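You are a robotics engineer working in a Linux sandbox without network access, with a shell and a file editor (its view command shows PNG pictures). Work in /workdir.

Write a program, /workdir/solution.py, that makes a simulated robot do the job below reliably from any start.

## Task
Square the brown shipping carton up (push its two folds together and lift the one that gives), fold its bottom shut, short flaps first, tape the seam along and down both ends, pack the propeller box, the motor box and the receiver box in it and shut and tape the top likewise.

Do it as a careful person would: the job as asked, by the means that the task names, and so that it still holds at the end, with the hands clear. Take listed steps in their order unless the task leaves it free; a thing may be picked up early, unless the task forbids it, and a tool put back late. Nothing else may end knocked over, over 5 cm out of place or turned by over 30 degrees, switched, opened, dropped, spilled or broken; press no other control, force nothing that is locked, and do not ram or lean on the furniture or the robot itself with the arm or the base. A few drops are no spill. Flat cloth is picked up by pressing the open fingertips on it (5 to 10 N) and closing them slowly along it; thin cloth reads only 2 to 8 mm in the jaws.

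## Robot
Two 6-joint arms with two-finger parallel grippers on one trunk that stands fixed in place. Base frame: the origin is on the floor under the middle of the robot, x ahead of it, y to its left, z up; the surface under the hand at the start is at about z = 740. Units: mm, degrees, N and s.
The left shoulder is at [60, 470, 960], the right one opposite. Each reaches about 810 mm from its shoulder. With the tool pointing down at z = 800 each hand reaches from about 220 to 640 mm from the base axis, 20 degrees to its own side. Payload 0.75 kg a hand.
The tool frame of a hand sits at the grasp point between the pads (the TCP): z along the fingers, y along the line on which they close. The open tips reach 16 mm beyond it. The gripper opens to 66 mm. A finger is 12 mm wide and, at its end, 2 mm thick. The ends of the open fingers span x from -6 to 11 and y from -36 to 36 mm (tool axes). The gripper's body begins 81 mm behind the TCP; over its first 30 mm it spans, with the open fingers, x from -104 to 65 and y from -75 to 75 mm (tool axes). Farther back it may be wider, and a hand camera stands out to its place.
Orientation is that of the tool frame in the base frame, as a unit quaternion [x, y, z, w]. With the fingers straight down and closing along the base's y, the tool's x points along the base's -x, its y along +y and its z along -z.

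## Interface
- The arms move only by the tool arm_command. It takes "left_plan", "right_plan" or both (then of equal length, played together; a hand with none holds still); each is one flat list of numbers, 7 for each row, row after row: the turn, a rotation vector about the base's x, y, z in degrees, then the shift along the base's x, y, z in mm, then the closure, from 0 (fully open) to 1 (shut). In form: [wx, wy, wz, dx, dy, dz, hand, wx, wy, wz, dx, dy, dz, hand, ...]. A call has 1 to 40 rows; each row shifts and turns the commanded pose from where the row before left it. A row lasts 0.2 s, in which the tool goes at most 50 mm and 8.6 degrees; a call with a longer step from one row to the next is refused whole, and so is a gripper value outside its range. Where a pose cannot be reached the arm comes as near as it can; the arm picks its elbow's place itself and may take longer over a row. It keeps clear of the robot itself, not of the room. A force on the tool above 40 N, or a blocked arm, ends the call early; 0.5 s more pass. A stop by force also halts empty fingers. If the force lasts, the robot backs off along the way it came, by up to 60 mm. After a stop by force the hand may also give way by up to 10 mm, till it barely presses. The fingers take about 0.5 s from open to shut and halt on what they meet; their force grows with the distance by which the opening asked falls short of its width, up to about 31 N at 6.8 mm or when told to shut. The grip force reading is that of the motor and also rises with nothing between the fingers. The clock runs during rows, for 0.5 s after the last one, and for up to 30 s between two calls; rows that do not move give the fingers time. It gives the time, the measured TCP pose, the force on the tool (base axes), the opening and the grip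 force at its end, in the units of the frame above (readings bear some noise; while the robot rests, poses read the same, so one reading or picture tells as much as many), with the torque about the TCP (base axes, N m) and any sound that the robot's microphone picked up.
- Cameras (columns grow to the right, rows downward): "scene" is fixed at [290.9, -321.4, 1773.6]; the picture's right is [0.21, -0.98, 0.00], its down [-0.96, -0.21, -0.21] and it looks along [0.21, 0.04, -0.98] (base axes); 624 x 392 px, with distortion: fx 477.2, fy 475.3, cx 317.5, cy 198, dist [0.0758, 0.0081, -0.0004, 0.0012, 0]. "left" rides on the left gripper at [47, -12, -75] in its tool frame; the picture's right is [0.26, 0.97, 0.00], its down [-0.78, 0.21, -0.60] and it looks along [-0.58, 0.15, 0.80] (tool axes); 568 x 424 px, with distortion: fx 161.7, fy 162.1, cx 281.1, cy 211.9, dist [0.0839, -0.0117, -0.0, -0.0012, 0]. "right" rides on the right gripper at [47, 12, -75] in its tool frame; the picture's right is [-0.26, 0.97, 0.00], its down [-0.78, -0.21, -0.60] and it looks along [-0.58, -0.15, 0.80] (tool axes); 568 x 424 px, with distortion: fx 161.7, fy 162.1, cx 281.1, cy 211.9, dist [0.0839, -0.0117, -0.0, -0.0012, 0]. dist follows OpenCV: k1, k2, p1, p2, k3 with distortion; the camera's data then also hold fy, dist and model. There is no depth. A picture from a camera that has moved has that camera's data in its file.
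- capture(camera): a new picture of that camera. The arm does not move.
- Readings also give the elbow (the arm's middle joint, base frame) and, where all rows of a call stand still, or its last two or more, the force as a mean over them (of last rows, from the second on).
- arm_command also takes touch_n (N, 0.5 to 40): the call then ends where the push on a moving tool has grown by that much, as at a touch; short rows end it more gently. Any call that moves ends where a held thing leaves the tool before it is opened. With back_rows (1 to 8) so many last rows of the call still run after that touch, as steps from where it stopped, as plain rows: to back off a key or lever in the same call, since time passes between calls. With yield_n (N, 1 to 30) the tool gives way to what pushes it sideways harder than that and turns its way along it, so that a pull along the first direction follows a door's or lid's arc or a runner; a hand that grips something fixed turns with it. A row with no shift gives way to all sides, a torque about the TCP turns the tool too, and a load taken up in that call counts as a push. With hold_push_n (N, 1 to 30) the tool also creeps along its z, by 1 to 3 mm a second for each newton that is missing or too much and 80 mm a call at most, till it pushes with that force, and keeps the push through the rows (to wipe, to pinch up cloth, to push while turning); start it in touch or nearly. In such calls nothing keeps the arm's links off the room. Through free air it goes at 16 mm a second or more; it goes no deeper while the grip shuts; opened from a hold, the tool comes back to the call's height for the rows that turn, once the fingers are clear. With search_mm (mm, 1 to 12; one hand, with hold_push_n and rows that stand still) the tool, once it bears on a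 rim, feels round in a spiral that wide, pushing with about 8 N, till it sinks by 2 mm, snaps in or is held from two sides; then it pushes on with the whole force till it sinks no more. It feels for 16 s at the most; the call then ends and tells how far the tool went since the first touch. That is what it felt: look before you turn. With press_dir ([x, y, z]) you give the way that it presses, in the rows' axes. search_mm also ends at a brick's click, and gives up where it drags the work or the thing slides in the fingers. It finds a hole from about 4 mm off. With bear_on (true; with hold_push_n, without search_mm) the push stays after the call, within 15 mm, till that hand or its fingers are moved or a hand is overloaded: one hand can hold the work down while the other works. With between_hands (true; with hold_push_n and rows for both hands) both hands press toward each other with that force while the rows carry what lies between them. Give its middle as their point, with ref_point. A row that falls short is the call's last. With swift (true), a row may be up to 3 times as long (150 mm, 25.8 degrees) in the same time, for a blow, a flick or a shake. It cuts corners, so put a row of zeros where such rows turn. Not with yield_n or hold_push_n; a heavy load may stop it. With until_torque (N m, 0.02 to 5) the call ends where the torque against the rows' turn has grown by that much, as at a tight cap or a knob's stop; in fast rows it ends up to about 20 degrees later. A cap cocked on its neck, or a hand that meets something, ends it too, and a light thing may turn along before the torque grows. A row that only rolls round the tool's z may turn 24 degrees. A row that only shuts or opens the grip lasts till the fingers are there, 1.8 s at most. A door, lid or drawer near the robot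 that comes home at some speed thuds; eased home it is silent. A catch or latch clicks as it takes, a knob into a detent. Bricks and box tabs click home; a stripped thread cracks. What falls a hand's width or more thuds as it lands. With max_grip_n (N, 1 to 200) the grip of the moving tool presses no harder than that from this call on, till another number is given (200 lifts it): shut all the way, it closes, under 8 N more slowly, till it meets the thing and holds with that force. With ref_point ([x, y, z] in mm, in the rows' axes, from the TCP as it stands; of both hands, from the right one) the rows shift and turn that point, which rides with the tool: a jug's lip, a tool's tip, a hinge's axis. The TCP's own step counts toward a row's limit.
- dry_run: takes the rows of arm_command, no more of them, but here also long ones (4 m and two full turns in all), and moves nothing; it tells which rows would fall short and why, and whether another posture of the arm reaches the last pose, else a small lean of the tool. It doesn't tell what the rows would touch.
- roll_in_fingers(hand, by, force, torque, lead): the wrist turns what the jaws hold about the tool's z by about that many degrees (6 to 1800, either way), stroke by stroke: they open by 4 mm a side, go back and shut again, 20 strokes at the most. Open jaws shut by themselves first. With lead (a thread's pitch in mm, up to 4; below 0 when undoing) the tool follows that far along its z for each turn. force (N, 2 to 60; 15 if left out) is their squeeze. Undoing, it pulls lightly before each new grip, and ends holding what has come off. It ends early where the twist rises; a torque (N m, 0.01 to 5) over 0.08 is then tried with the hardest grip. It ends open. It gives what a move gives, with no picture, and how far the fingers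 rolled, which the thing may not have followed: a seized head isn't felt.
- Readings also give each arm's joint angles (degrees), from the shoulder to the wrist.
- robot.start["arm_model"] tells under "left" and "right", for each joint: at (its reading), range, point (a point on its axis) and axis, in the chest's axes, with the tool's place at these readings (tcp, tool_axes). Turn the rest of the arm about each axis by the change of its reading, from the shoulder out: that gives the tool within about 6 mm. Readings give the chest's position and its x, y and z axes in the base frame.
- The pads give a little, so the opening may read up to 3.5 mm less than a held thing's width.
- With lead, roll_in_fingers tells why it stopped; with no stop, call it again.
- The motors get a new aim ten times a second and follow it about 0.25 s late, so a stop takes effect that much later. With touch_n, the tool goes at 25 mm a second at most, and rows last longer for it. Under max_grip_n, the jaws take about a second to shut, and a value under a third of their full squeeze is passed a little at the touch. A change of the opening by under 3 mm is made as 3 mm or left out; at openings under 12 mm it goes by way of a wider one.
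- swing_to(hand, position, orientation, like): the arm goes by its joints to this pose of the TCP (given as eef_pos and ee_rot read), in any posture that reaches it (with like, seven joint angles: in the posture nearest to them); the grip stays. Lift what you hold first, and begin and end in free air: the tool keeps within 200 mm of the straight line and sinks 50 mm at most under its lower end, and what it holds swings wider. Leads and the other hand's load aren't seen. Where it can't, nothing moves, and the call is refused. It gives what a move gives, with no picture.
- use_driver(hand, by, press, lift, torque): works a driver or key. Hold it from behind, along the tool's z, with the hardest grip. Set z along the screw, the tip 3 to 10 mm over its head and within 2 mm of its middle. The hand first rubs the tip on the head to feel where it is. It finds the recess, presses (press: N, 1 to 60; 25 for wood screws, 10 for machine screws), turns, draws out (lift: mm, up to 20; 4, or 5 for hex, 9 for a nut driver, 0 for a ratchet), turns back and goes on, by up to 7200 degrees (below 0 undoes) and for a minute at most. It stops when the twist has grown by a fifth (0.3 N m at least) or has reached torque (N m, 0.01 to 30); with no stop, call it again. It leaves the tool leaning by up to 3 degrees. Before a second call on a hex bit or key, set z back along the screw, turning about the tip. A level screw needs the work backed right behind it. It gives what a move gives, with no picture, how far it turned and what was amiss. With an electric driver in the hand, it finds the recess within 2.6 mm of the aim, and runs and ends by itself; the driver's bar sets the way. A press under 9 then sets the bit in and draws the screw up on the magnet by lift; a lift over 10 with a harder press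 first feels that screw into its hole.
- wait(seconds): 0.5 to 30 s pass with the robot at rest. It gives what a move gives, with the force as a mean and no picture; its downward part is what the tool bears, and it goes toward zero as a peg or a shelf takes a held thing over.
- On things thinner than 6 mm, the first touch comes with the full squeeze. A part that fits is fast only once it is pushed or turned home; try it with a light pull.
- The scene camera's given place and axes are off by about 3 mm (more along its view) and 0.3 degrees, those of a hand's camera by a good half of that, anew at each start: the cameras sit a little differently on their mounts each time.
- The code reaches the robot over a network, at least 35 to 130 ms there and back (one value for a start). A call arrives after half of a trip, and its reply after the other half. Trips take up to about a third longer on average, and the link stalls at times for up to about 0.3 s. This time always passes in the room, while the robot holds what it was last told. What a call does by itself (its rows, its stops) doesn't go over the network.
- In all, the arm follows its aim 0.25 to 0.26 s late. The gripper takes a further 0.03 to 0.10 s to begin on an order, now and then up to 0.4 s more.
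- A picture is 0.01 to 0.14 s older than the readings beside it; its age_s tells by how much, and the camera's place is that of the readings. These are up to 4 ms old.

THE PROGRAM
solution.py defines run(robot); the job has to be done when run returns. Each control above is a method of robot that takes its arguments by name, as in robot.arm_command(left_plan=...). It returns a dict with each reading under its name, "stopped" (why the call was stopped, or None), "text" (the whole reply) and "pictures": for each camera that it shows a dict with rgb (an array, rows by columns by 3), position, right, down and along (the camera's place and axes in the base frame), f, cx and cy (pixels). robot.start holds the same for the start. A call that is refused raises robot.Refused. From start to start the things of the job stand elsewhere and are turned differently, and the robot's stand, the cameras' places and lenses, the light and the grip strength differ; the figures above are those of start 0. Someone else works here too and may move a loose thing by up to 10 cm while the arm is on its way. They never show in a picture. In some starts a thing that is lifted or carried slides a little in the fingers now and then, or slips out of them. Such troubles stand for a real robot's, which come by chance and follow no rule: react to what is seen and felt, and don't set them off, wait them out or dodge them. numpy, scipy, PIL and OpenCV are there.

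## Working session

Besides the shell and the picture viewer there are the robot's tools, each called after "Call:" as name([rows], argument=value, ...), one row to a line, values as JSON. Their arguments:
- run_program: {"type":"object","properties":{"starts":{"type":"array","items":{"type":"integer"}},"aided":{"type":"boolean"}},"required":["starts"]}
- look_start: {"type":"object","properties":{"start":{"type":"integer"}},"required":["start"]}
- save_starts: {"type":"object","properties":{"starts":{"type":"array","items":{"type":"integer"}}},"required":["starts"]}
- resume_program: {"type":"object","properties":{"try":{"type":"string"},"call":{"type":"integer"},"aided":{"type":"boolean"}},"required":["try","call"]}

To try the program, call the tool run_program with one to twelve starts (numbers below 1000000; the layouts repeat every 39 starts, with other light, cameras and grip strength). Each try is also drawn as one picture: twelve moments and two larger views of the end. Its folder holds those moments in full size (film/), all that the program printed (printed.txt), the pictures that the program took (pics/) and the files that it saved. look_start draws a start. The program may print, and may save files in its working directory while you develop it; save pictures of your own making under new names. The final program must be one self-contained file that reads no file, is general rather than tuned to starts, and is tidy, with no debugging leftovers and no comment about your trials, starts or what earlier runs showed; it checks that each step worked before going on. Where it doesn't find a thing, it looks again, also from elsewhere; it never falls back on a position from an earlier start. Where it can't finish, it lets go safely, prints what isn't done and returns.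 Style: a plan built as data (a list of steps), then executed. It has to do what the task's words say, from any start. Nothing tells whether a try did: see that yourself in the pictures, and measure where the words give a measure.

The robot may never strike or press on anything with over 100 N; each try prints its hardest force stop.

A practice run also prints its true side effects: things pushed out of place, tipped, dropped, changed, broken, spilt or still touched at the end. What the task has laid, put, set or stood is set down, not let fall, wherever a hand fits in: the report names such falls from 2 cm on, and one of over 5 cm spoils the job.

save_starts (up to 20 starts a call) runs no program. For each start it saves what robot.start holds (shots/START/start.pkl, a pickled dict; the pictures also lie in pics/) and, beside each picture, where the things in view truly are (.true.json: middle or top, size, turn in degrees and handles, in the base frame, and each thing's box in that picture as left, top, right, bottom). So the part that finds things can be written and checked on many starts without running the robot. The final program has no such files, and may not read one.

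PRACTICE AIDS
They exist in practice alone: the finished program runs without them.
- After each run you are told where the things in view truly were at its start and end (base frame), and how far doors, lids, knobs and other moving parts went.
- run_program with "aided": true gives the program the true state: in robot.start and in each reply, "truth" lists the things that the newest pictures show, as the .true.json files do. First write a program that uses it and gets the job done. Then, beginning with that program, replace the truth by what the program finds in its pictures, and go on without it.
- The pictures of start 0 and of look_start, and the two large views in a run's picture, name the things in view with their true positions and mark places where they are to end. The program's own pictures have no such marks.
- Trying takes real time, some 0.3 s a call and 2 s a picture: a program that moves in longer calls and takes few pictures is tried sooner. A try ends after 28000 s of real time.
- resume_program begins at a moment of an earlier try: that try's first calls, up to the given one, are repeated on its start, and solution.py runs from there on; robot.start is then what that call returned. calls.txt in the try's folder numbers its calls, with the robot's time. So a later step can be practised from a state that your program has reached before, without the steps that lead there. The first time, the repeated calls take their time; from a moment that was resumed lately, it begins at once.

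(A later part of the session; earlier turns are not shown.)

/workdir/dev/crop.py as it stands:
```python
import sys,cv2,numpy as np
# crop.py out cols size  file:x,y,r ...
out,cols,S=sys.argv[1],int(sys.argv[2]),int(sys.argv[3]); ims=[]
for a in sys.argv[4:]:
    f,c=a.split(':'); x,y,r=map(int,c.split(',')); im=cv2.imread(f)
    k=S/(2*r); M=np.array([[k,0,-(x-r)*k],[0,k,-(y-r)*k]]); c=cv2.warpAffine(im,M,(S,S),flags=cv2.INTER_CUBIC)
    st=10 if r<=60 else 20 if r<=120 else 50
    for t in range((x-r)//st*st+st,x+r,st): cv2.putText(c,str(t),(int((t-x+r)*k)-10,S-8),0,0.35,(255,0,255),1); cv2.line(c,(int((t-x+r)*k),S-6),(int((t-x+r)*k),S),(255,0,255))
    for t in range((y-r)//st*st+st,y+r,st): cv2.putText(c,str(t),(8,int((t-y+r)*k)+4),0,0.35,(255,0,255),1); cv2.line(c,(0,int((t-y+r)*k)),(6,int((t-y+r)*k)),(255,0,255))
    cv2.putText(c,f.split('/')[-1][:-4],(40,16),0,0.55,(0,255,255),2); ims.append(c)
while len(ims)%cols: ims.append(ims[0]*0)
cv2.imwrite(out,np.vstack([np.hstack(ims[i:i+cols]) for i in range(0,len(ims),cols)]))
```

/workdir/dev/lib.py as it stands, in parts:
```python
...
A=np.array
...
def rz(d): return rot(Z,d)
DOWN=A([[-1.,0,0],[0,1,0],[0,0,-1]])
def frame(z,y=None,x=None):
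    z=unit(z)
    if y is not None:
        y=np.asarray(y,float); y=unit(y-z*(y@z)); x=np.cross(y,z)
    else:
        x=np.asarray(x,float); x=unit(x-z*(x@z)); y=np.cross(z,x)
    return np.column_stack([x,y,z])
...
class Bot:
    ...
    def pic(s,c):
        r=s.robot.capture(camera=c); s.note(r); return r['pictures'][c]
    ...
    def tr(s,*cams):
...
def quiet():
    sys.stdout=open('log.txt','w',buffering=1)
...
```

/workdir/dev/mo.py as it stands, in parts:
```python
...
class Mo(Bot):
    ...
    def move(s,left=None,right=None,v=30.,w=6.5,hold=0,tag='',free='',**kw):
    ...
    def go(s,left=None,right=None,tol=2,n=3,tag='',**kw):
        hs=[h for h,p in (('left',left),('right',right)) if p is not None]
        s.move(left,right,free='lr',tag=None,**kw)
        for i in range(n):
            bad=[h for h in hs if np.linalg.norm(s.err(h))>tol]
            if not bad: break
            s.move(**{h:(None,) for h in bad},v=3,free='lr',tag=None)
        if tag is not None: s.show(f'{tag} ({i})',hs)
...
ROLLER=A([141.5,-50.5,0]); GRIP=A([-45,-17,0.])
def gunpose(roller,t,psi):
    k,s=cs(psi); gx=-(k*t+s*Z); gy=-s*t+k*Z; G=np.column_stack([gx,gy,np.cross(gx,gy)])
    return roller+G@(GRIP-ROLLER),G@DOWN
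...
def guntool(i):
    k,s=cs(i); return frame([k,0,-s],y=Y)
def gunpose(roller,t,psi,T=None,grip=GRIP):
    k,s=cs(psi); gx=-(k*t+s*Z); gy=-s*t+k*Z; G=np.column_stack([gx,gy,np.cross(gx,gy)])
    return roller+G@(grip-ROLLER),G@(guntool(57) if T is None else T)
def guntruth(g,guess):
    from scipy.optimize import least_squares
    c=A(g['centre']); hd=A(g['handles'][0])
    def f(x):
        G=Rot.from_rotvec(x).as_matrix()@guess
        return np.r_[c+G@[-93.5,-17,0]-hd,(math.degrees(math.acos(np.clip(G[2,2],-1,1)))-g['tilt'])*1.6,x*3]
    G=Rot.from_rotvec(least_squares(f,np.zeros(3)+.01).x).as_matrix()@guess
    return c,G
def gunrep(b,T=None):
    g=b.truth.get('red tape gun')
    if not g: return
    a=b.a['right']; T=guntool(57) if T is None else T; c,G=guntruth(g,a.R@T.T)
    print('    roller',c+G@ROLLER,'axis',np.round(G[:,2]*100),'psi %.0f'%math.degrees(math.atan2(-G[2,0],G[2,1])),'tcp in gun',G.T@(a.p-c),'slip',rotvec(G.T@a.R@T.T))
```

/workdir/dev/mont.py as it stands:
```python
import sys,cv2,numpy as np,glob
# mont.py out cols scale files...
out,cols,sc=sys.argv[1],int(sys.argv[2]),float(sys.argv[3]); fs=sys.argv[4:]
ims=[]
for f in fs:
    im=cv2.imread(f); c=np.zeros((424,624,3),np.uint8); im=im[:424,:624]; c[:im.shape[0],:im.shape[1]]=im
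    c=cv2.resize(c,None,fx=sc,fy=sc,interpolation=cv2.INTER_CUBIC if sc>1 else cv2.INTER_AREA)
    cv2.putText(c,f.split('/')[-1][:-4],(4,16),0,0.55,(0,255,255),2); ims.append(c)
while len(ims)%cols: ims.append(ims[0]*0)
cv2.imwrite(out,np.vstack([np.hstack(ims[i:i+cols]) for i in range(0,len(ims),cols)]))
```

View /workdir/v/a.png

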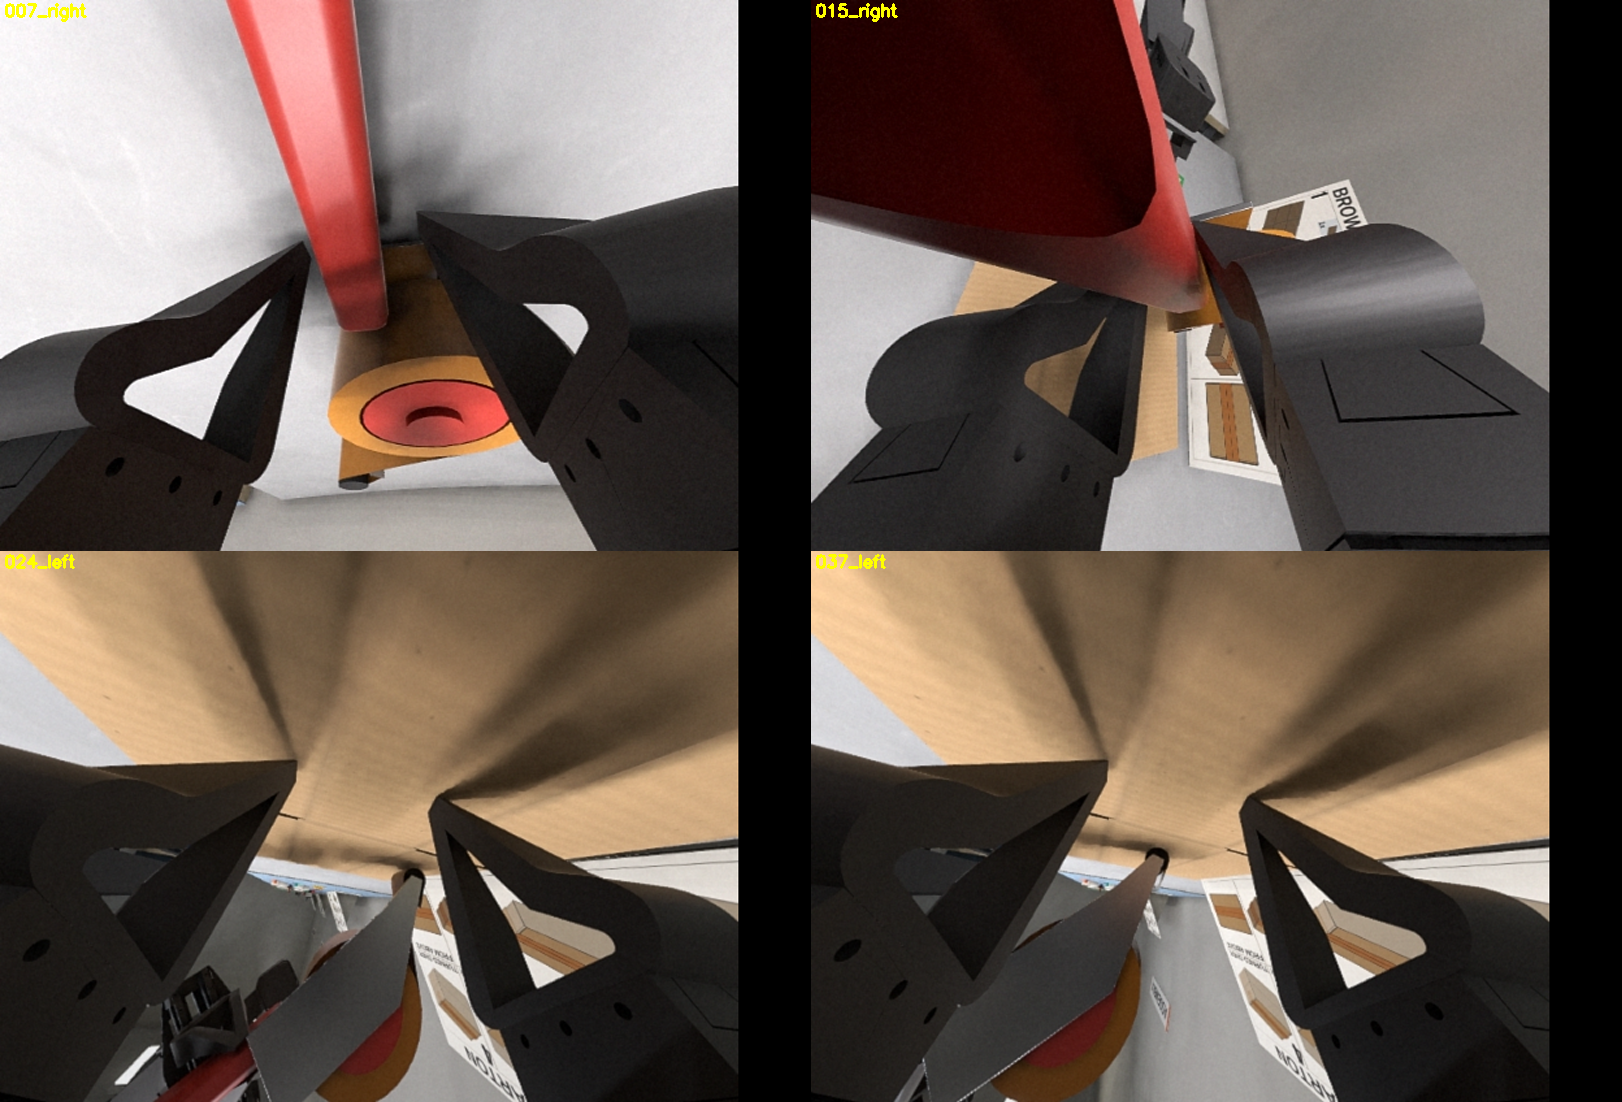

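```bash
cd /workdir; ls runs/021_start25/pics runs/022_start25/pics runs/023_start25/pics | grep png | tr '\n' ' '; cat runs/021_start25/log.txt | grep -v truth | cut -c1-200 | head -30; P=runs/021_start25/pics; python3 dev/mont.py v/a.png 3 0.85 $(ls $P/*right.png | tail -n +2 | head -9)
```

```text
000_left.png 000_right.png 000_scene.png 000_left.png 000_right.png 000_scene.png 009_right.png 011_right.png 013_right.png 016_right.png 017_left.png 018_scene.png 022_left.png 023_right.png 000_left.png 000_right.png 000_scene.png l [-0.2 -2.   1.5] [-0.6  0.6 -1. ] [-0.9  0.8  0.1] [ 0.7 -0.1 -0.3] | slow [-0.3  1.2  0.3] [ 0.2  0.4  0.7 -0.1 -0.3 -0.2]
r [-0.3 -1.9 -1.1] [ 0.  -0.6  0.4] [ 0.5 -0.5  0.9] [ 0.8 -0.1  1.4] | slow [-0.5  2.1  2.3] [-0.1  0.2  0.5  0.1  0.1 -0. ]
l [ 1.1 -1.1 -1.1] [ 0.7 -0.9 -0.1] [-0.1 -0.4 -0.5] [0.3 1.2 0.6] | slow [-1.2  0.6  0.3] [-0.3  0.7  0.6  0.2 -0.1 -0.5]
r [-0.2 -0.5 -6. ] [1.3 1.1 2.1] [-1.  -0.4 -4.5] [0.2 0.2 0.4] | slow [0.1 0.4 4.6] [ 0.   0.8  0.5 -0.2 -0.1  0. ]
l [-0.7 -0.4 -1.4] [ 0.5 -0.   2. ] [-0.2  1.6 -1.1] [-0.1  0.2 -1.3] | slow [0.8 0.5 1.8] [ 0.1  0.7  0.4 -0.1  0.1 -0.3]
r [-0.9 -0.6  0. ] [0.5 0.2 2.4] [-1.8 -0.7 -1.4] [-0.1  0.2 -1.1] | slow [0.3 0.3 0.6] [-0.1  0.6  0.7  0.  -0.   0.2]
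l [ 1.  -1.7 -2.5] [-0.5 -1.3 -1.4] [ 0.4 -0.2 -0.1] [0.1 0.8 0.7] | slow [-0.9  1.5  0.6] [-0.2  0.9  0.4  0.1 -0.3 -0.3]
r [0.  2.3 1. ] [-0.4 -0.5 -0.7] [-0.3 -0.7 -1.2] [ 0.5 -0.5 -1.3] | slow [-0.1  0.6  0.9] [-0.   0.5  0.8  0.2 -0.4  0.2]
l [-1.5  1.1 -0.5] [-0.6  1.2 -0.8] [-0.7 -0.6  0.4] [-0.5 -1.3  0.6] | slow [ 0.3 -0.1  1.6] [-0.1  0.5  0.6  0.3 -0.2 -0.3]
r [ 1.2 -2.4 -0.3] [-0.8  1.1 -2.6] [-0.  -0.5 -2.1] [ 0.4 -1.4 -0.9] | slow [0.6 0.2 2. ] [-0.1  1.3  0.3 -0.1  0.1 -0.2]
l [ 0.1 -1.8 -2. ] [-0.1  0.  -0.5] [0.7 0.8 0.5] [-0.   0.6 -0.2] | slow [ 0.5  0.6 -0.5] [-0.1  1.   0.6  0.1 -0.3  0.1]
r [ 0.3 -1.   1.1] [ 0.1  0.1 -0.4] [ 0.7 -0.5  2.2] [-0.9 -0.6 -0.9] | slow [0.7 1.7 1. ] [-0.2  1.1  0.2  0.   0.2 -0.3]
l [-0.5 -0.1 -0. ] [ 0.1 -0.5 -1.2] [-0.   0.8 -0.8] [-0.4 -0.3  1.5] | slow [ 0.1  0.5 -0.2] [ 0.   1.   0.6 -0.  -0.3  0. ]
r [-1.5 -0.7  0.1] [ 0.4 -0.2  1.1] [0.2 0.1 0.4] [-0.3  0.2 -0.6] | slow [-0.8 -0.8  0.2] [-0.3  0.5  0.6  0.   0.  -0. ]
l [-0.2 -0.4 -0.2] [ 0.  -0.2  0.2] [-0.4 -0.3  0.2] [-0.4 -0.1  0.3] | slow [0.5 0.6 0.7] [-0.1  0.9  0.6 -0.  -0.3 -0.2]
r [ 0.6  0.8 -1.7] [ 0.4  0.1 -0.8] [ 0.3 -1.6 -2.2] [0.3 0.  0.6] | slow [-1.4  1.3  4.2] [-0.1  0.9  0.2 -0.   0.1 -0. ]
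l [ 0.5  0.9 -0.6] [-0.6  0.2 -1. ] [0.1 1.3 1.3] [-0.3 -0.7 -0.8] | slow [ 0.7 -0.6  0.4] [ 0.1  1.1  0.3 -0.1 -0.  -0.1]
r [-0.5 -0.8  1. ] [-0.8 -0.3 -1.1] [-0.6 -0.3 -0.1] [ 0.9  0.1 -0.1] | slow [-1.7 -0.3  0.3] [-0.1  0.5  0.3 -0.2  0.2 -0. ]
l [-1.4 -0.2 -0.1] [0.4 0.3 0.8] [ 0.3 -1.5  0.5] [ 0.4 -0.1 -0.3] | slow [-0.1  2.1  0.7] [ 0.3  0.9  0.5 -0.  -0.2  0.2]
r [-0.9  1.9 -2.4] [ 1.3 -0.2 -0.2] [ 0.6  1.  -0.2] [-0.5  0.1 -3.2] | slow [-0.2 -0.8 -0.2] [0.  1.2 0.3 0.  0.1 0. ]
l [-0.6 -1.4  1.2] [-0.5 -0.1 -1.8] [0.6 0.3 1.5] [ 0.8  0.9 -0. ] | slow [0.4 0.9 0.8] [ 0.2  0.8  0.5  0.1 -0.2  0.1]
r [-1.5 -0.6 -0.1] [ 0.3 -0.6  2.8] [ 0.4 -0.1  0.5] [ 0.2  0.2 -0.2] | slow [1.  0.4 0.4] [ 0.   0.8  0.2  0.2  0.1 -0.1]
l [-0.8 -0.3 -1.8] [-0.1 -1.1  0.4] [-0.6  1.3 -0.4] [-0.  -1.3  1.3] | slow [-0.7  1.6 -0. ] [ 0.1  1.   0.3  0.1 -0.2  0.1]
r [ 0.7 -0.9  0.4] [ 0.5  0.1 -0.1] [-0.4  0.3  0.3] [-0.3  0.3  0.4] | slow [-0.1 -1.  -0.2] [-0.1  0.6  0.4 -0.1  0.1  0.2]Traceback (most recent call last):
  File "/workdir/dev/mont.py", line 10, in <module>
    cv2.imwrite(out,np.vstack([np.hstack(ims[i:i+cols]) for i in range(0,len(ims),cols)]))
                    ~~~~~~~~~^^^^^^^^^^^^^^^^^^^^^^^^^^^^^^^^^^^^^^^^^^^^^^^^^^^^^^^^^^^^
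    return _nx.concatenate(arrs, 0, dtype=dtype, casting=casting)
           ~~~~~~~~~~~~~~~^^^^^^^^^^^^^^^^^^^^^^^^^^^^^^^^^^^^^^^
ValueError: need at least one array to concatenate
```

View /workdir/v/a.png

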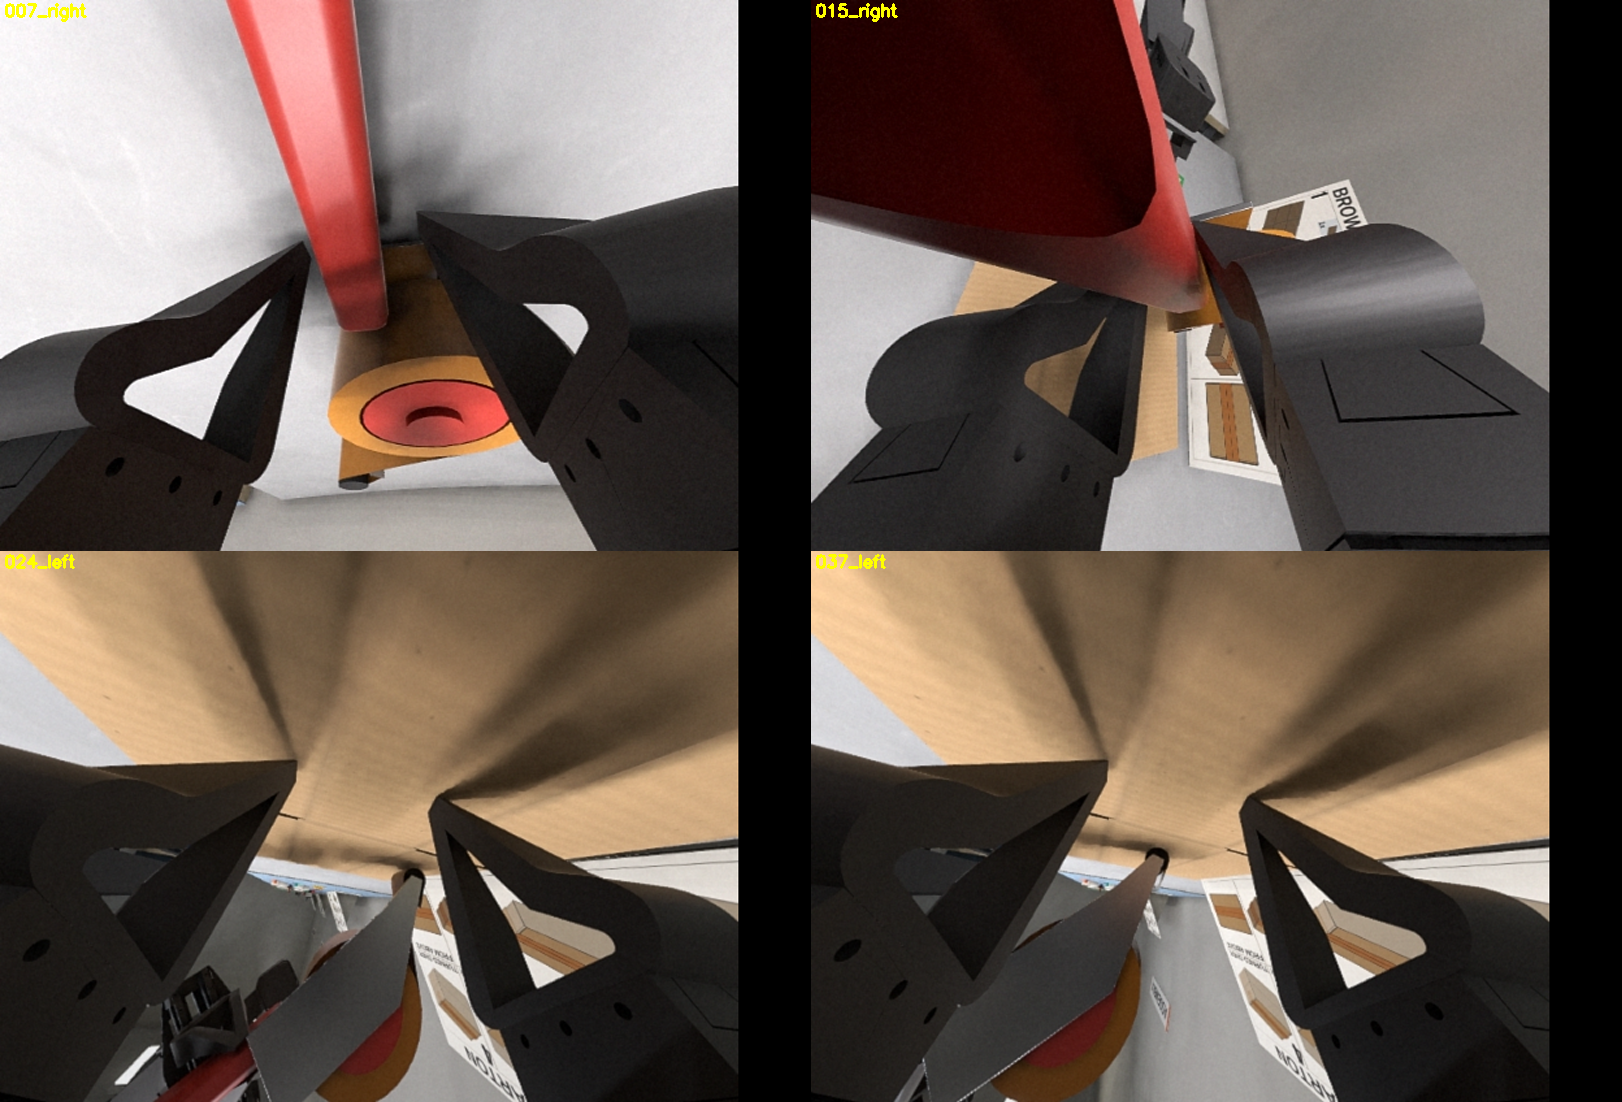

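```bash
cd /workdir; P=runs/022_start25/pics; python3 dev/mont.py v/a.png 2 1.3 $P/009_right.png $P/011_right.png $P/017_left.png $P/022_left.png; cat runs/024_start25/calls.txt | cut -c1-100 | sed -n 15,42p
```

```text
15 23.6 s arm_command
16 24.7 s arm_command
17 24.8 s capture
18 24.8 s capture
19 26.8 s arm_command
20 26.9 s capture
21 28.4 s arm_command
22 28.4 s capture
23 29.9 s arm_command
24 29.9 s capture
25 31.3 s arm_command
26 31.4 s capture
27 31.4 s capture
28 33.2 s arm_command
29 33.3 s capture
30 33.3 s capture
31 35.5 s arm_command
32 35.5 s capture
33 35.6 s capture
34 38.6 s arm_command
35 38.6 s capture
36 38.7 s capture
```

View /workdir/v/a.png

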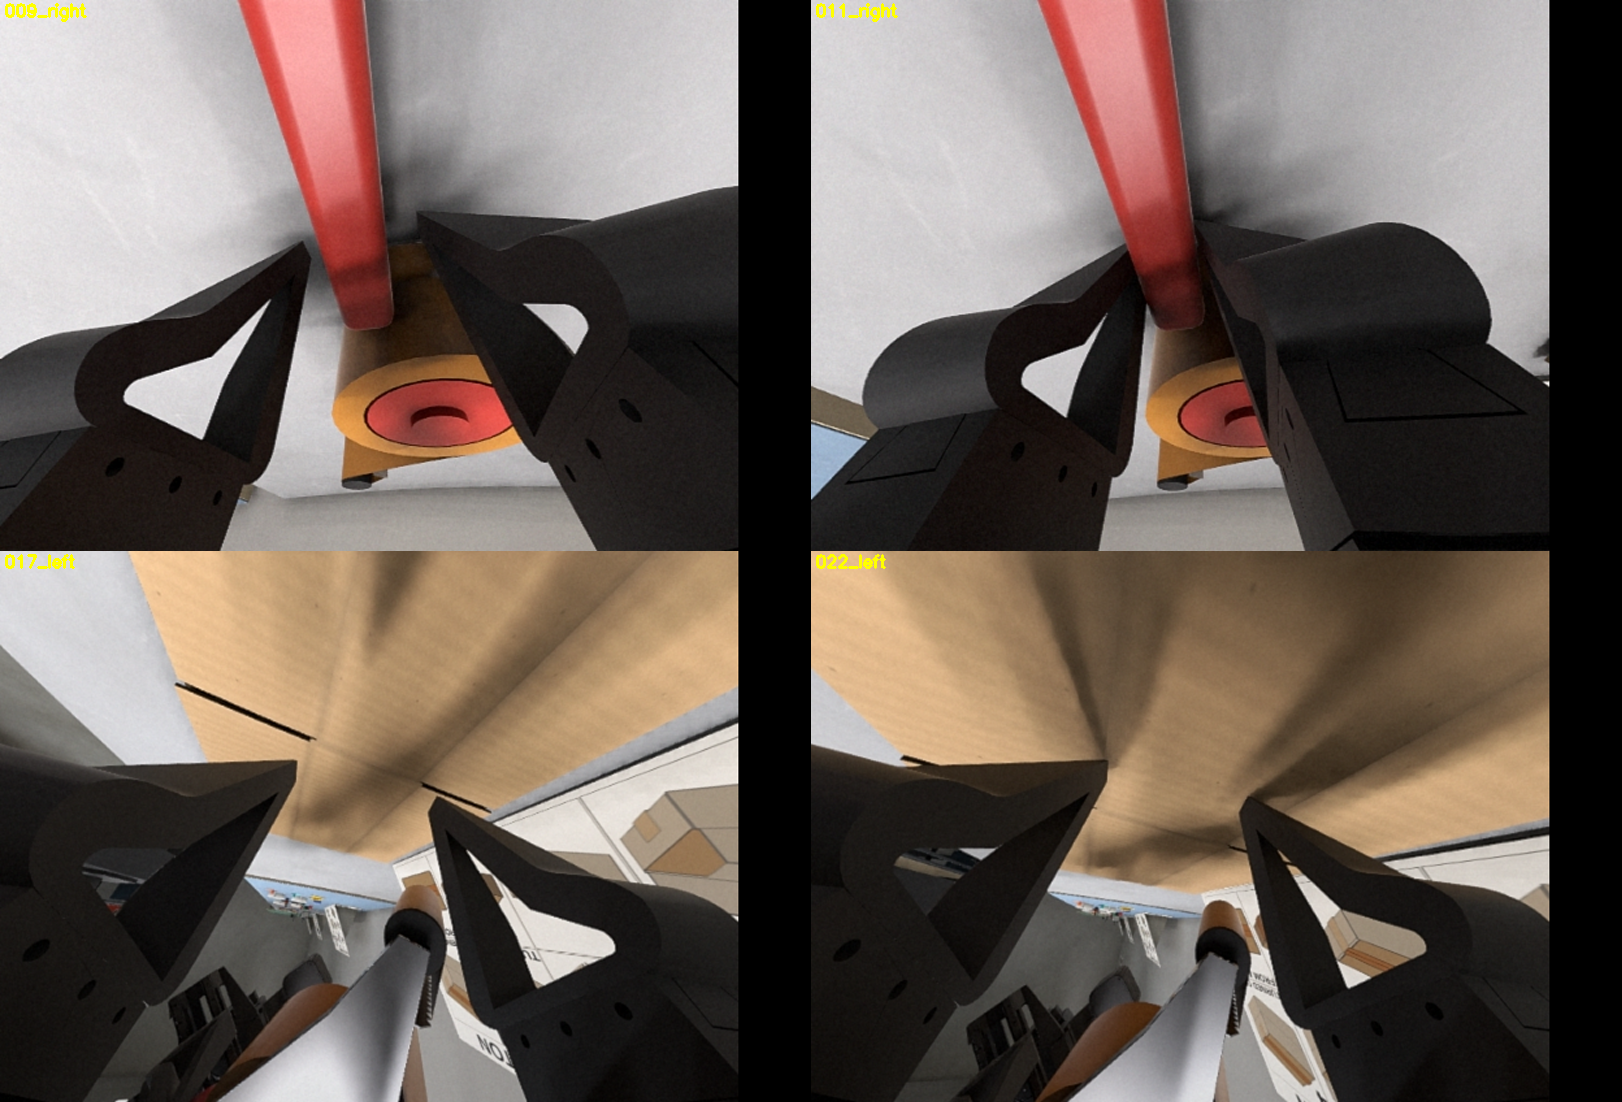

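```bash
cd /workdir; cat > solution.py <<'EOF'
import sys; sys.path.insert(0,'/workdir/dev')
from mo import *
def run(robot):
    quiet(); b=Mo(robot)
    G=rz(-9); c=A([499,-507,769]); W=lambda p:c+G@A(p,float)
    for p,R in [((170,-40,55),G@DOWN),((175,-5,55),G@DOWN),((130,-30,55),G@DOWN),((135,-100,25),G@frame([0,.6,-.8],x=[0,-1,0])),((125,45,25),G@frame([0,-.6,-.8],x=[0,1,0]))]:
        try:
            b.move(right=(b.p('right')*[1,1,0]+Z*900,)); b.move(right=(W(p)*[1,1,0]+Z*900,R)); b.go(right=(W(p),R,0)); b.pic('right')
        except ValueError as e: print(e)
EOF
```

```text
(no output)
```

Call:
run_program(starts=[25], aided=true)

```text
start 25: the program ran to its end; ended at 2 s after 1 calls; force stops 0; side effects: none; picture: runs/025_start25/film.png
truly, at the start (base frame, mm): brown shipping carton middle [496.0, -22.0, 742.0], turned -94.0 degrees; propeller box middle [405.0, 236.0, 757.0], turned -135.0 degrees; brown shipping carton inside top [452.0, -19.0, 828.0], turned -94.0 degrees; motor box middle [308.0, 76.0, 760.0], turned -116.0 degrees; receiver box middle [609.0, 184.0, 755.0], turned -19.0 degrees; brown shipping carton left bottom flap middle [409.0, 19.0, 749.0], turned to 0.0 degrees (shut 90.0, open 0.0); brown shipping carton front bottom flap middle [402.0, -16.0, 742.0], turned to 0.0 degrees (shut 90.0, open 0.0); brown shipping carton left wall middle [498.0, 13.0, 749.0], turned to 2.0 degrees (shut 90.0, open 0.0); brown shipping carton back bottom flap middle [391.0, -185.0, 752.0], turned to 0.0 degrees (shut 90.0, open 0.0); brown shipping carton back wall middle [485.0, -192.0, 752.0], turned to 178.0 degrees (shut 90.0, open 0.0); brown shipping carton left top flap middle [588.0, 7.0, 749.0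], turned to 0.0 degrees (shut 90.0, open 0.0); brown shipping carton front top flap middle [590.0, -29.0, 742.0], turned to 0.0 degrees (shut 90.0, open 0.0)
truly, at the end (base frame, mm): brown shipping carton middle [496.0, -22.0, 742.0], turned -94.0 degrees; propeller box middle [405.0, 236.0, 757.0], turned -135.0 degrees; brown shipping carton inside top [452.0, -19.0, 828.0], turned -94.0 degrees; motor box middle [308.0, 76.0, 760.0], turned -116.0 degrees; receiver box middle [609.0, 184.0, 755.0], turned -19.0 degrees; brown shipping carton front bottom flap middle [402.0, -16.0, 742.0], turned to 0.0 degrees (shut 90.0, open 0.0); brown shipping carton left bottom flap middle [409.0, 19.0, 749.0], turned to 0.0 degrees (shut 90.0, open 0.0); brown shipping carton back bottom flap middle [391.0, -185.0, 752.0], turned to 0.0 degrees (shut 90.0, open 0.0); brown shipping carton left wall middle [498.0, 13.0, 749.0], turned to 2.0 degrees (shut 90.0, open 0.0); brown shipping carton back wall middle [485.0, -192.0, 752.0], turned to 178.0 degrees (shut 90.0, open 0.0); brown shipping carton front top flap middle [590.0, -29.0, 742.0], turned to 0.0 degrees (shut 90.0, open 0.0); brown shipping carton left top flap middle [588.0, 7.0, 749.0], turned to 0.0 degrees (shut 90.0, open 0.0); brown shipping carton back top flap middle [578.0, -198.0, 752.0], turned to 0.0 degrees (shut 90.0, open 0.0)
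truly, parts that move: brown shipping carton left bottom flap turns from 90 (shut) to 0 (open) degrees: 0 at the start, 0 to 0 on the way, 0 at the end; brown shipping carton front bottom flap turns from 90 (shut) to 0 (open) degrees: 0 at the start, 0 to 0 on the way, 0 at the end; brown shipping carton left wall turns from 90 (shut) to 0 (open) degrees: 2 at the start, 2 to 2 on the way, 2 at the end; brown shipping carton back bottom flap turns from 90 (shut) to 0 (open) degrees: 0 at the start, 0 to 0 on the way, 0 at the end; brown shipping carton back wall turns from 90 (shut) to 0 (open) degrees: 178 at the start, 178 to 178 on the way, 178 at the end; brown shipping carton left top flap turns from 90 (shut) to 0 (open) degrees: 0 at the start, 0 to 0 on the way, 0 at the end; brown shipping carton front top flap turns from 90 (shut) to 0 (open) degrees: 0 at the start, 0 to 0 on the way, 0 at the end; brown shipping carton back top flap turns from 90 (shut) to 0 (open) degrees: 0 at the start, 0 to 0 on the way, 0 at the end
```

```bash
cd /workdir; cat > solution.py <<'EOF'
import sys; sys.path.insert(0,'/workdir/dev')
from mo import *
def run(robot):
    quiet(); b=Mo(robot,'/workdir/runs/024_start25/state.pkl')
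    b.move(left=(A([450,150,950]),DOWN,0),right=(b.p('right')+Z*60,))
    G=rz(70); ro=A([480,60,850.]); gr=A([-54.5,-17,2]); W=lambda p:ro+G@(A(p,float)-ROLLER)
    b.go(right=(W(gr),G@guntool(50))); b.tr('left'); gunrep(b)
    for p,R in [((175,-40,50),rz(0)@DOWN),((140,-80,50),rz(0)@DOWN),((120,-70,50),rz(0)@DOWN),((180,-30,20),frame([0,-.8,-.6],y=X)),((175,-10,-10),frame([0,-.8,-.6],y=X)),((175,-70,-10),frame([0,-.8,-.6],y=X)),((135,-100,0),frame([-.5,-.5,-.7],x=[1,0,0]))]:
        try:
            b.move(left=(b.p('left')*[1,1,0]+Z*920+Y*20,)); b.move(left=(W(p)*[1,1,0]+Z*920+Y*20,R)); b.go(left=(W(p),R,0)); b.tr('left'); gunrep(b)
        except ValueError as e: print(e)
EOF
```

```text
(no output)
```

Call:
resume_program(try="024_start25", call=18, aided=true)

```text
start 25: the program ran to its end; ended at 60 s after 29 calls; force stops 0; side effects: spares gun is still touched; picture: runs/026_start25/film.png
truly, at the start (base frame, mm): brown shipping carton middle [496.0, -22.0, 742.0], turned -94.0 degrees; propeller box middle [405.0, 236.0, 757.0], turned -135.0 degrees; brown shipping carton inside top [452.0, -19.0, 828.0], turned -94.0 degrees; motor box middle [308.0, 76.0, 760.0], turned -116.0 degrees; receiver box middle [609.0, 184.0, 755.0], turned -19.0 degrees; brown shipping carton left bottom flap middle [409.0, 19.0, 749.0], turned to 0.0 degrees (shut 90.0, open 0.0); brown shipping carton front bottom flap middle [402.0, -16.0, 742.0], turned to 0.0 degrees (shut 90.0, open 0.0); brown shipping carton left wall middle [498.0, 13.0, 749.0], turned to 2.0 degrees (shut 90.0, open 0.0); brown shipping carton back bottom flap middle [391.0, -185.0, 752.0], turned to 0.0 degrees (shut 90.0, open 0.0); brown shipping carton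 back wall middle [485.0, -192.0, 752.0], turned to 178.0 degrees (shut 90.0, open 0.0); brown shipping carton left top flap middle [588.0, 7.0, 749.0], turned to 0.0 degrees (shut 90.0, open 0.0); brown shipping carton front top flap middle [590.0, -29.0, 742.0], turned to 0.0 degrees (shut 90.0, open 0.0)
truly, at the end (base frame, mm): brown shipping carton middle [495.0, -16.0, 742.0], turned -93.0 degrees; propeller box middle [405.0, 236.0, 757.0], turned -135.0 degrees; brown shipping carton inside top [450.0, -14.0, 828.0], turned -93.0 degrees; motor box middle [308.0, 76.0, 760.0], turned -116.0 degrees; receiver box middle [609.0, 184.0, 755.0], turned -19.0 degrees; red tape gun middle [374.0, -54.0, 845.0], turned 77.0 degrees; brown shipping carton back bottom flap middle [393.0, -181.0, 752.0], turned to 0.0 degrees (shut 90.0, open 0.0); brown shipping carton front bottom flap middle [401.0, -12.0, 742.0], turned to 0.1 degrees (shut 90.0, open 0.0); brown shipping carton back wall middle [487.0, -186.0, 752.0], turned to 178.0 degrees (shut 90.0, open 0.0); brown shipping carton left bottom flap middle [407.0, 23.0, 748.0], turned to 0.3 degrees (shut 90.0, open 0.0); brown shipping carton left wall middle [496.0, 19.0, 749.0], turned to 2.0 degrees (shut 90.0, open 0.0); brown shipping carton left top flap middle [586.0, 15.0, 749.0], turned to 0.0 degrees (shut 90.0, open 0.0); brown shipping carton front top flap middle [588.0, -21.0, 742.0], turned to 0.1 degrees (shut 90.0, open 0.0); brown shipping carton back top flap middle [580.0, -190.0, 752.0], turned to 0.0 degrees (shut 90.0, open 0.0); leaflet middle [750.0, -143.0, 873.0], turned -94.0 degrees
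truly, parts that move: brown shipping carton left bottom flap turns from 90 (shut) to 0 (open) degrees: 0 at the start, 0 to 0.3 on the way, 0.3 at the end; brown shipping carton front bottom flap turns from 90 (shut) to 0 (open) degrees: 0 at the start, 0 to 0.1 on the way, 0.1 at the end; brown shipping carton left wall turns from 90 (shut) to 0 (open) degrees: 2 at the start, 2 to 2 on the way, 2 at the end; brown shipping carton back bottom flap turns from 90 (shut) to 0 (open) degrees: 0 at the start, 0 to 0 on the way, 0 at the end; brown shipping carton back wall turns from 90 (shut) to 0 (open) degrees: 178 at the start, 178 to 178 on the way, 178 at the end; brown shipping carton left top flap turns from 90 (shut) to 0 (open) degrees: 0 at the start, 0 to 0 on the way, 0 at the end; brown shipping carton front top flap turns from 90 (shut) to 0 (open) degrees: 0 at the start, 0 to 0.1 on the way, 0.1 at the end; brown shipping carton back top flap turns from 90 (shut) to 0 (open) degrees: 0 at the start, 0 to 0 on the way, 0 at the end
```

```bash
cd /workdir; dev/L grep -v truth | cut -c1-150 | grep -E "roller|cannot"; P=$(ls -d runs/* | tail -1)/pics; ls $P | grep png | tr '\n' ' '; python3 dev/mont.py v/a.png 3 0.9 $(ls $P/*left.png | tail -n +2 | head -9)
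```

```text
    roller [457.5  74.1 855.1] axis [ -9.   1. 100.] psi -177 tcp in gun [-57.2 -19.   -0.9] slip [ 3.5 -6.5 -5.1]
    roller [456.5  73.2 851.6] axis [ -8.   3. 100.] psi 176 tcp in gun [-56.5 -19.6  -0.5] slip [ 3.4 -6.8 -5.2]
left cannot reach [507.2  68.5 920. ] None from [-41.  54.  30.  -0.  96. -41.]
left cannot reach [507.2  88.5 920. ] None from [-41.  54.  30.  -0.  96. -41.]
    roller [456.5  72.2 848. ] axis [ -8.   4. 100.] psi 169 tcp in gun [-56.6 -18.7  -0.9] slip [ 3.5 -7.1 -5.3]
    roller [454.2  73.  849.6] axis [ -8.   2. 100.] psi 176 tcp in gun [-57.  -19.3  -0.9] slip [ 3.5 -6.4 -5.8]
    roller [455.5  72.2 847. ] axis [ -8.   4. 100.] psi 169 tcp in gun [-57.  -19.6  -1. ] slip [ 3.6 -7.  -5.2]
left cannot reach [520.1  70.6 920. ] None from [-25.8  64.3  24.4 -52.   93.8 126.9]
023_right.png 027_left.png 032_left.png 042_left.png 048_left.png 056_left.png 
```

View /workdir/v/a.png

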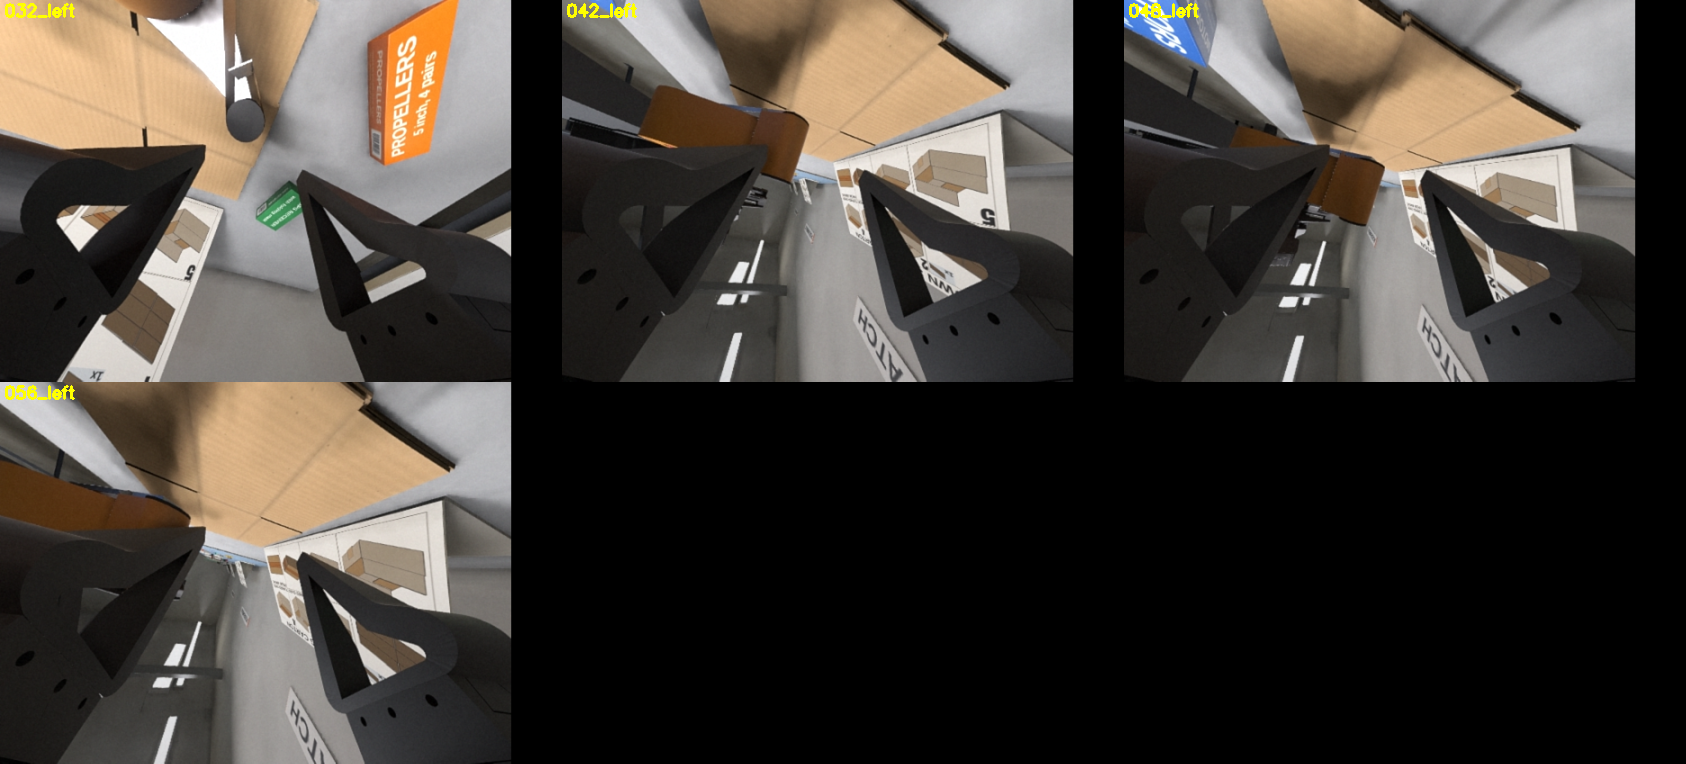

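```bash
cd /workdir; P=$(ls -d runs/* | tail -1)/pics; python3 dev/crop.py v/a.png 3 560 $P/032_left.png:262,80,85 $P/042_left.png:215,150,70 $P/048_left.png:235,205,70
```

```text
(no output)
```

View /workdir/v/a.png

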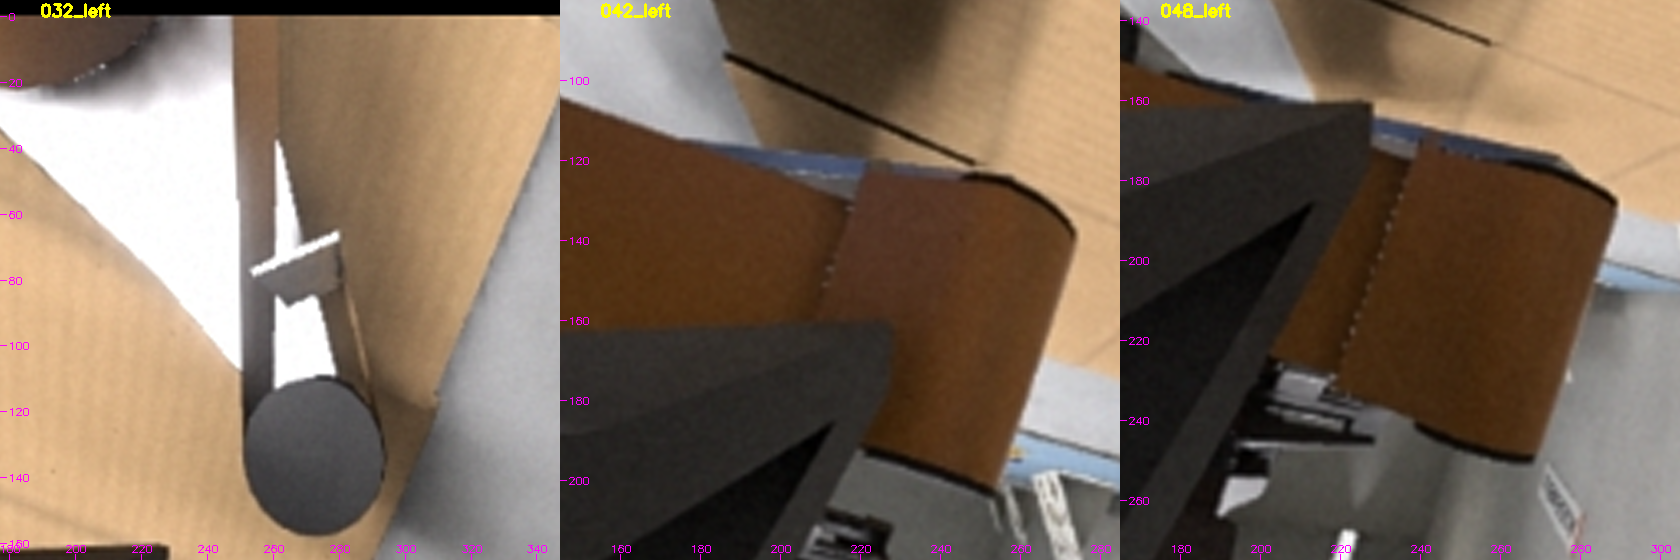

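```bash
cd /workdir; cat > solution.py <<'EOF'
import sys; sys.path.insert(0,'/workdir/dev')
from mo import *
def run(robot):
    quiet(); b=Mo(robot,'/workdir/runs/024_start25/state.pkl'); t=-X
    b.tr('left','right'); a=b.a['right']; c,G=guntruth(b.truth['red tape gun'],a.R@guntool(57).T); T=G.T@a.R; gr=G.T@(a.p-c)
    P=lambda x,z,psi:gunpose(A([x,-150,z]),t,psi,T,gr)
    for psi,dep in ((45,25),(45,45),(70,30),(25,30)):
        print('====',psi,dep)
        b.go(right=P(550,790,psi),v=10)
        b.move(right=P(550,765-dep,psi),v=4,hold=5); b.tr('left'); gunrep(b)
        b.move(right=P(500,765-dep,psi),v=5); b.tr('left'); gunrep(b)
        b.move(right=P(480,810,psi),v=5); b.tr('left','scene'); gunrep(b)
EOF
```

```text
(no output)
```

Call:
resume_program(try="024_start25", call=18, aided=true)

```text
start 25: the program crashed; ended at 80 s after 36 calls; force stops 0; side effects: spares carton left is still touched; spares carton left bottom is still touched; spares gun is still touched; picture: runs/027_start25/film.png
truly, at the start (base frame, mm): brown shipping carton middle [496.0, -22.0, 742.0], turned -94.0 degrees; propeller box middle [405.0, 236.0, 757.0], turned -135.0 degrees; brown shipping carton inside top [452.0, -19.0, 828.0], turned -94.0 degrees; motor box middle [308.0, 76.0, 760.0], turned -116.0 degrees; receiver box middle [609.0, 184.0, 755.0], turned -19.0 degrees; brown shipping carton left bottom flap middle [409.0, 19.0, 749.0], turned to 0.0 degrees (shut 90.0, open 0.0); brown shipping carton front bottom flap middle [402.0, -16.0, 742.0], turned to 0.0 degrees (shut 90.0, open 0.0); brown shipping carton left wall middle [498.0, 13.0, 749.0], turned to 2.0 degrees (shut 90.0, open 0.0); brown shipping carton back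 bottom flap middle [391.0, -185.0, 752.0], turned to 0.0 degrees (shut 90.0, open 0.0); brown shipping carton back wall middle [485.0, -192.0, 752.0], turned to 178.0 degrees (shut 90.0, open 0.0); brown shipping carton left top flap middle [588.0, 7.0, 749.0], turned to 0.0 degrees (shut 90.0, open 0.0); brown shipping carton front top flap middle [590.0, -29.0, 742.0], turned to 0.0 degrees (shut 90.0, open 0.0)
truly, at the end (base frame, mm): propeller box middle [405.0, 236.0, 757.0], turned -135.0 degrees; brown shipping carton inside top [455.0, -24.0, 828.0], turned -94.0 degrees; motor box middle [308.0, 76.0, 760.0], turned -116.0 degrees; receiver box middle [609.0, 184.0, 755.0], turned -19.0 degrees; brown shipping carton left wall middle [502.0, 9.0, 749.0], turned to 2.0 degrees (shut 90.0, open 0.0); brown shipping carton left bottom flap middle [412.0, 15.0, 748.0], turned to 0.3 degrees (shut 90.0, open 0.0); brown shipping carton front bottom flap middle [406.0, -20.0, 742.0], turned to 0.0 degrees (shut 90.0, open 0.0); red tape gun middle [397.0, -147.0, 857.0], turned 0.0 degrees; brown shipping carton left top flap middle [592.0, 3.0, 749.0], turned to 0.0 degrees (shut 90.0, open 0.0); brown shipping carton front top flap middle [593.0, -33.0, 742.0], turned to 0.1 degrees (shut 90.0, open 0.0); brown shipping carton back bottom flap middle [395.0, -190.0, 752.0], turned to 0.0 degrees (shut 90.0, open 0.0); brown shipping carton right bottom flap middle [396.0, -225.0, 745.0], turned to -0.0 degrees (shut 90.0, open 0.0); brown shipping carton back wall middle [489.0, -196.0, 752.0], turned to 178.0 degrees (shut 90.0, open 0.0); brown shipping carton back top flap middle [582.0, -202.0, 751.0], turned to 0.4 degrees (shut 90.0, open 0.0); leaflet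 middle [750.0, -143.0, 873.0], turned -94.0 degrees
truly, parts that move: brown shipping carton left bottom flap turns from 90 (shut) to 0 (open) degrees: 0 at the start, 0 to 0.3 on the way, 0.3 at the end; brown shipping carton front bottom flap turns from 90 (shut) to 0 (open) degrees: 0 at the start, 0 to 0 on the way, 0 at the end; brown shipping carton left wall turns from 90 (shut) to 0 (open) degrees: 2 at the start, 2 to 2 on the way, 2 at the end; brown shipping carton back bottom flap turns from 90 (shut) to 0 (open) degrees: 0 at the start, 0 to 0 on the way, 0 at the end; brown shipping carton back wall turns from 90 (shut) to 0 (open) degrees: 178 at the start, 178 to 178 on the way, 178 at the end; brown shipping carton left top flap turns from 90 (shut) to 0 (open) degrees: 0 at the start, 0 to 0 on the way, 0 at the end; brown shipping carton front top flap turns from 90 (shut) to 0 (open) degrees: 0 at the start, 0 to 0.1 on the way, 0.1 at the end; brown shipping carton back top flap turns from 90 (shut) to 0 (open) degrees: 0 at the start, 0 to 0.5 on the way, 0.4 at the end
Traceback (most recent call last):
  File "solution.py", line 12, in run
    b.move(right=P(480,810,psi),v=5); b.tr('left','scene'); gunrep(b)
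    ~~~~~~^^^^^^^^^^^^^^^^^^^^^^^^^^
  File "/workdir/dev/mo.py", line 53, in move
    for t in np.arange(1,k+1)/k: rows[h].append(s.a[h].row(p0+t*d,Rot.from_rotvec(np.radians(rv*t)).as_matrix()@R0))
                                                ~~~~~~~~~~^^^^^^^^^^^^^^^^^^^^^^^^^^^^^^^^^^^^^^^^^^^^^^^^^^^^^^^^^
  File "/workdir/dev/mo.py", line 20, in row
    if q is None or (q<LIM[:,0]).any() or (q>LIM[:,1]).any() or abs(q-s.qg).max()>60: raise ValueError(f'{s.h} cannot reach {p} {q} from {s.qg}')
                                                                                      ^^^^^^^^^^^^^^^^^^^^^^^^^^^^^^^^^^^^^^^^^^^^^^^^^^^^^^^^^^^
ValueError: right cannot reach [ 327.5 -152.   880.8] [ 47.9  18.9 147.7 175.2  61.7 -62.8] from [ 47.7  20.2 147.4 175.   62.7 -62.9]
```

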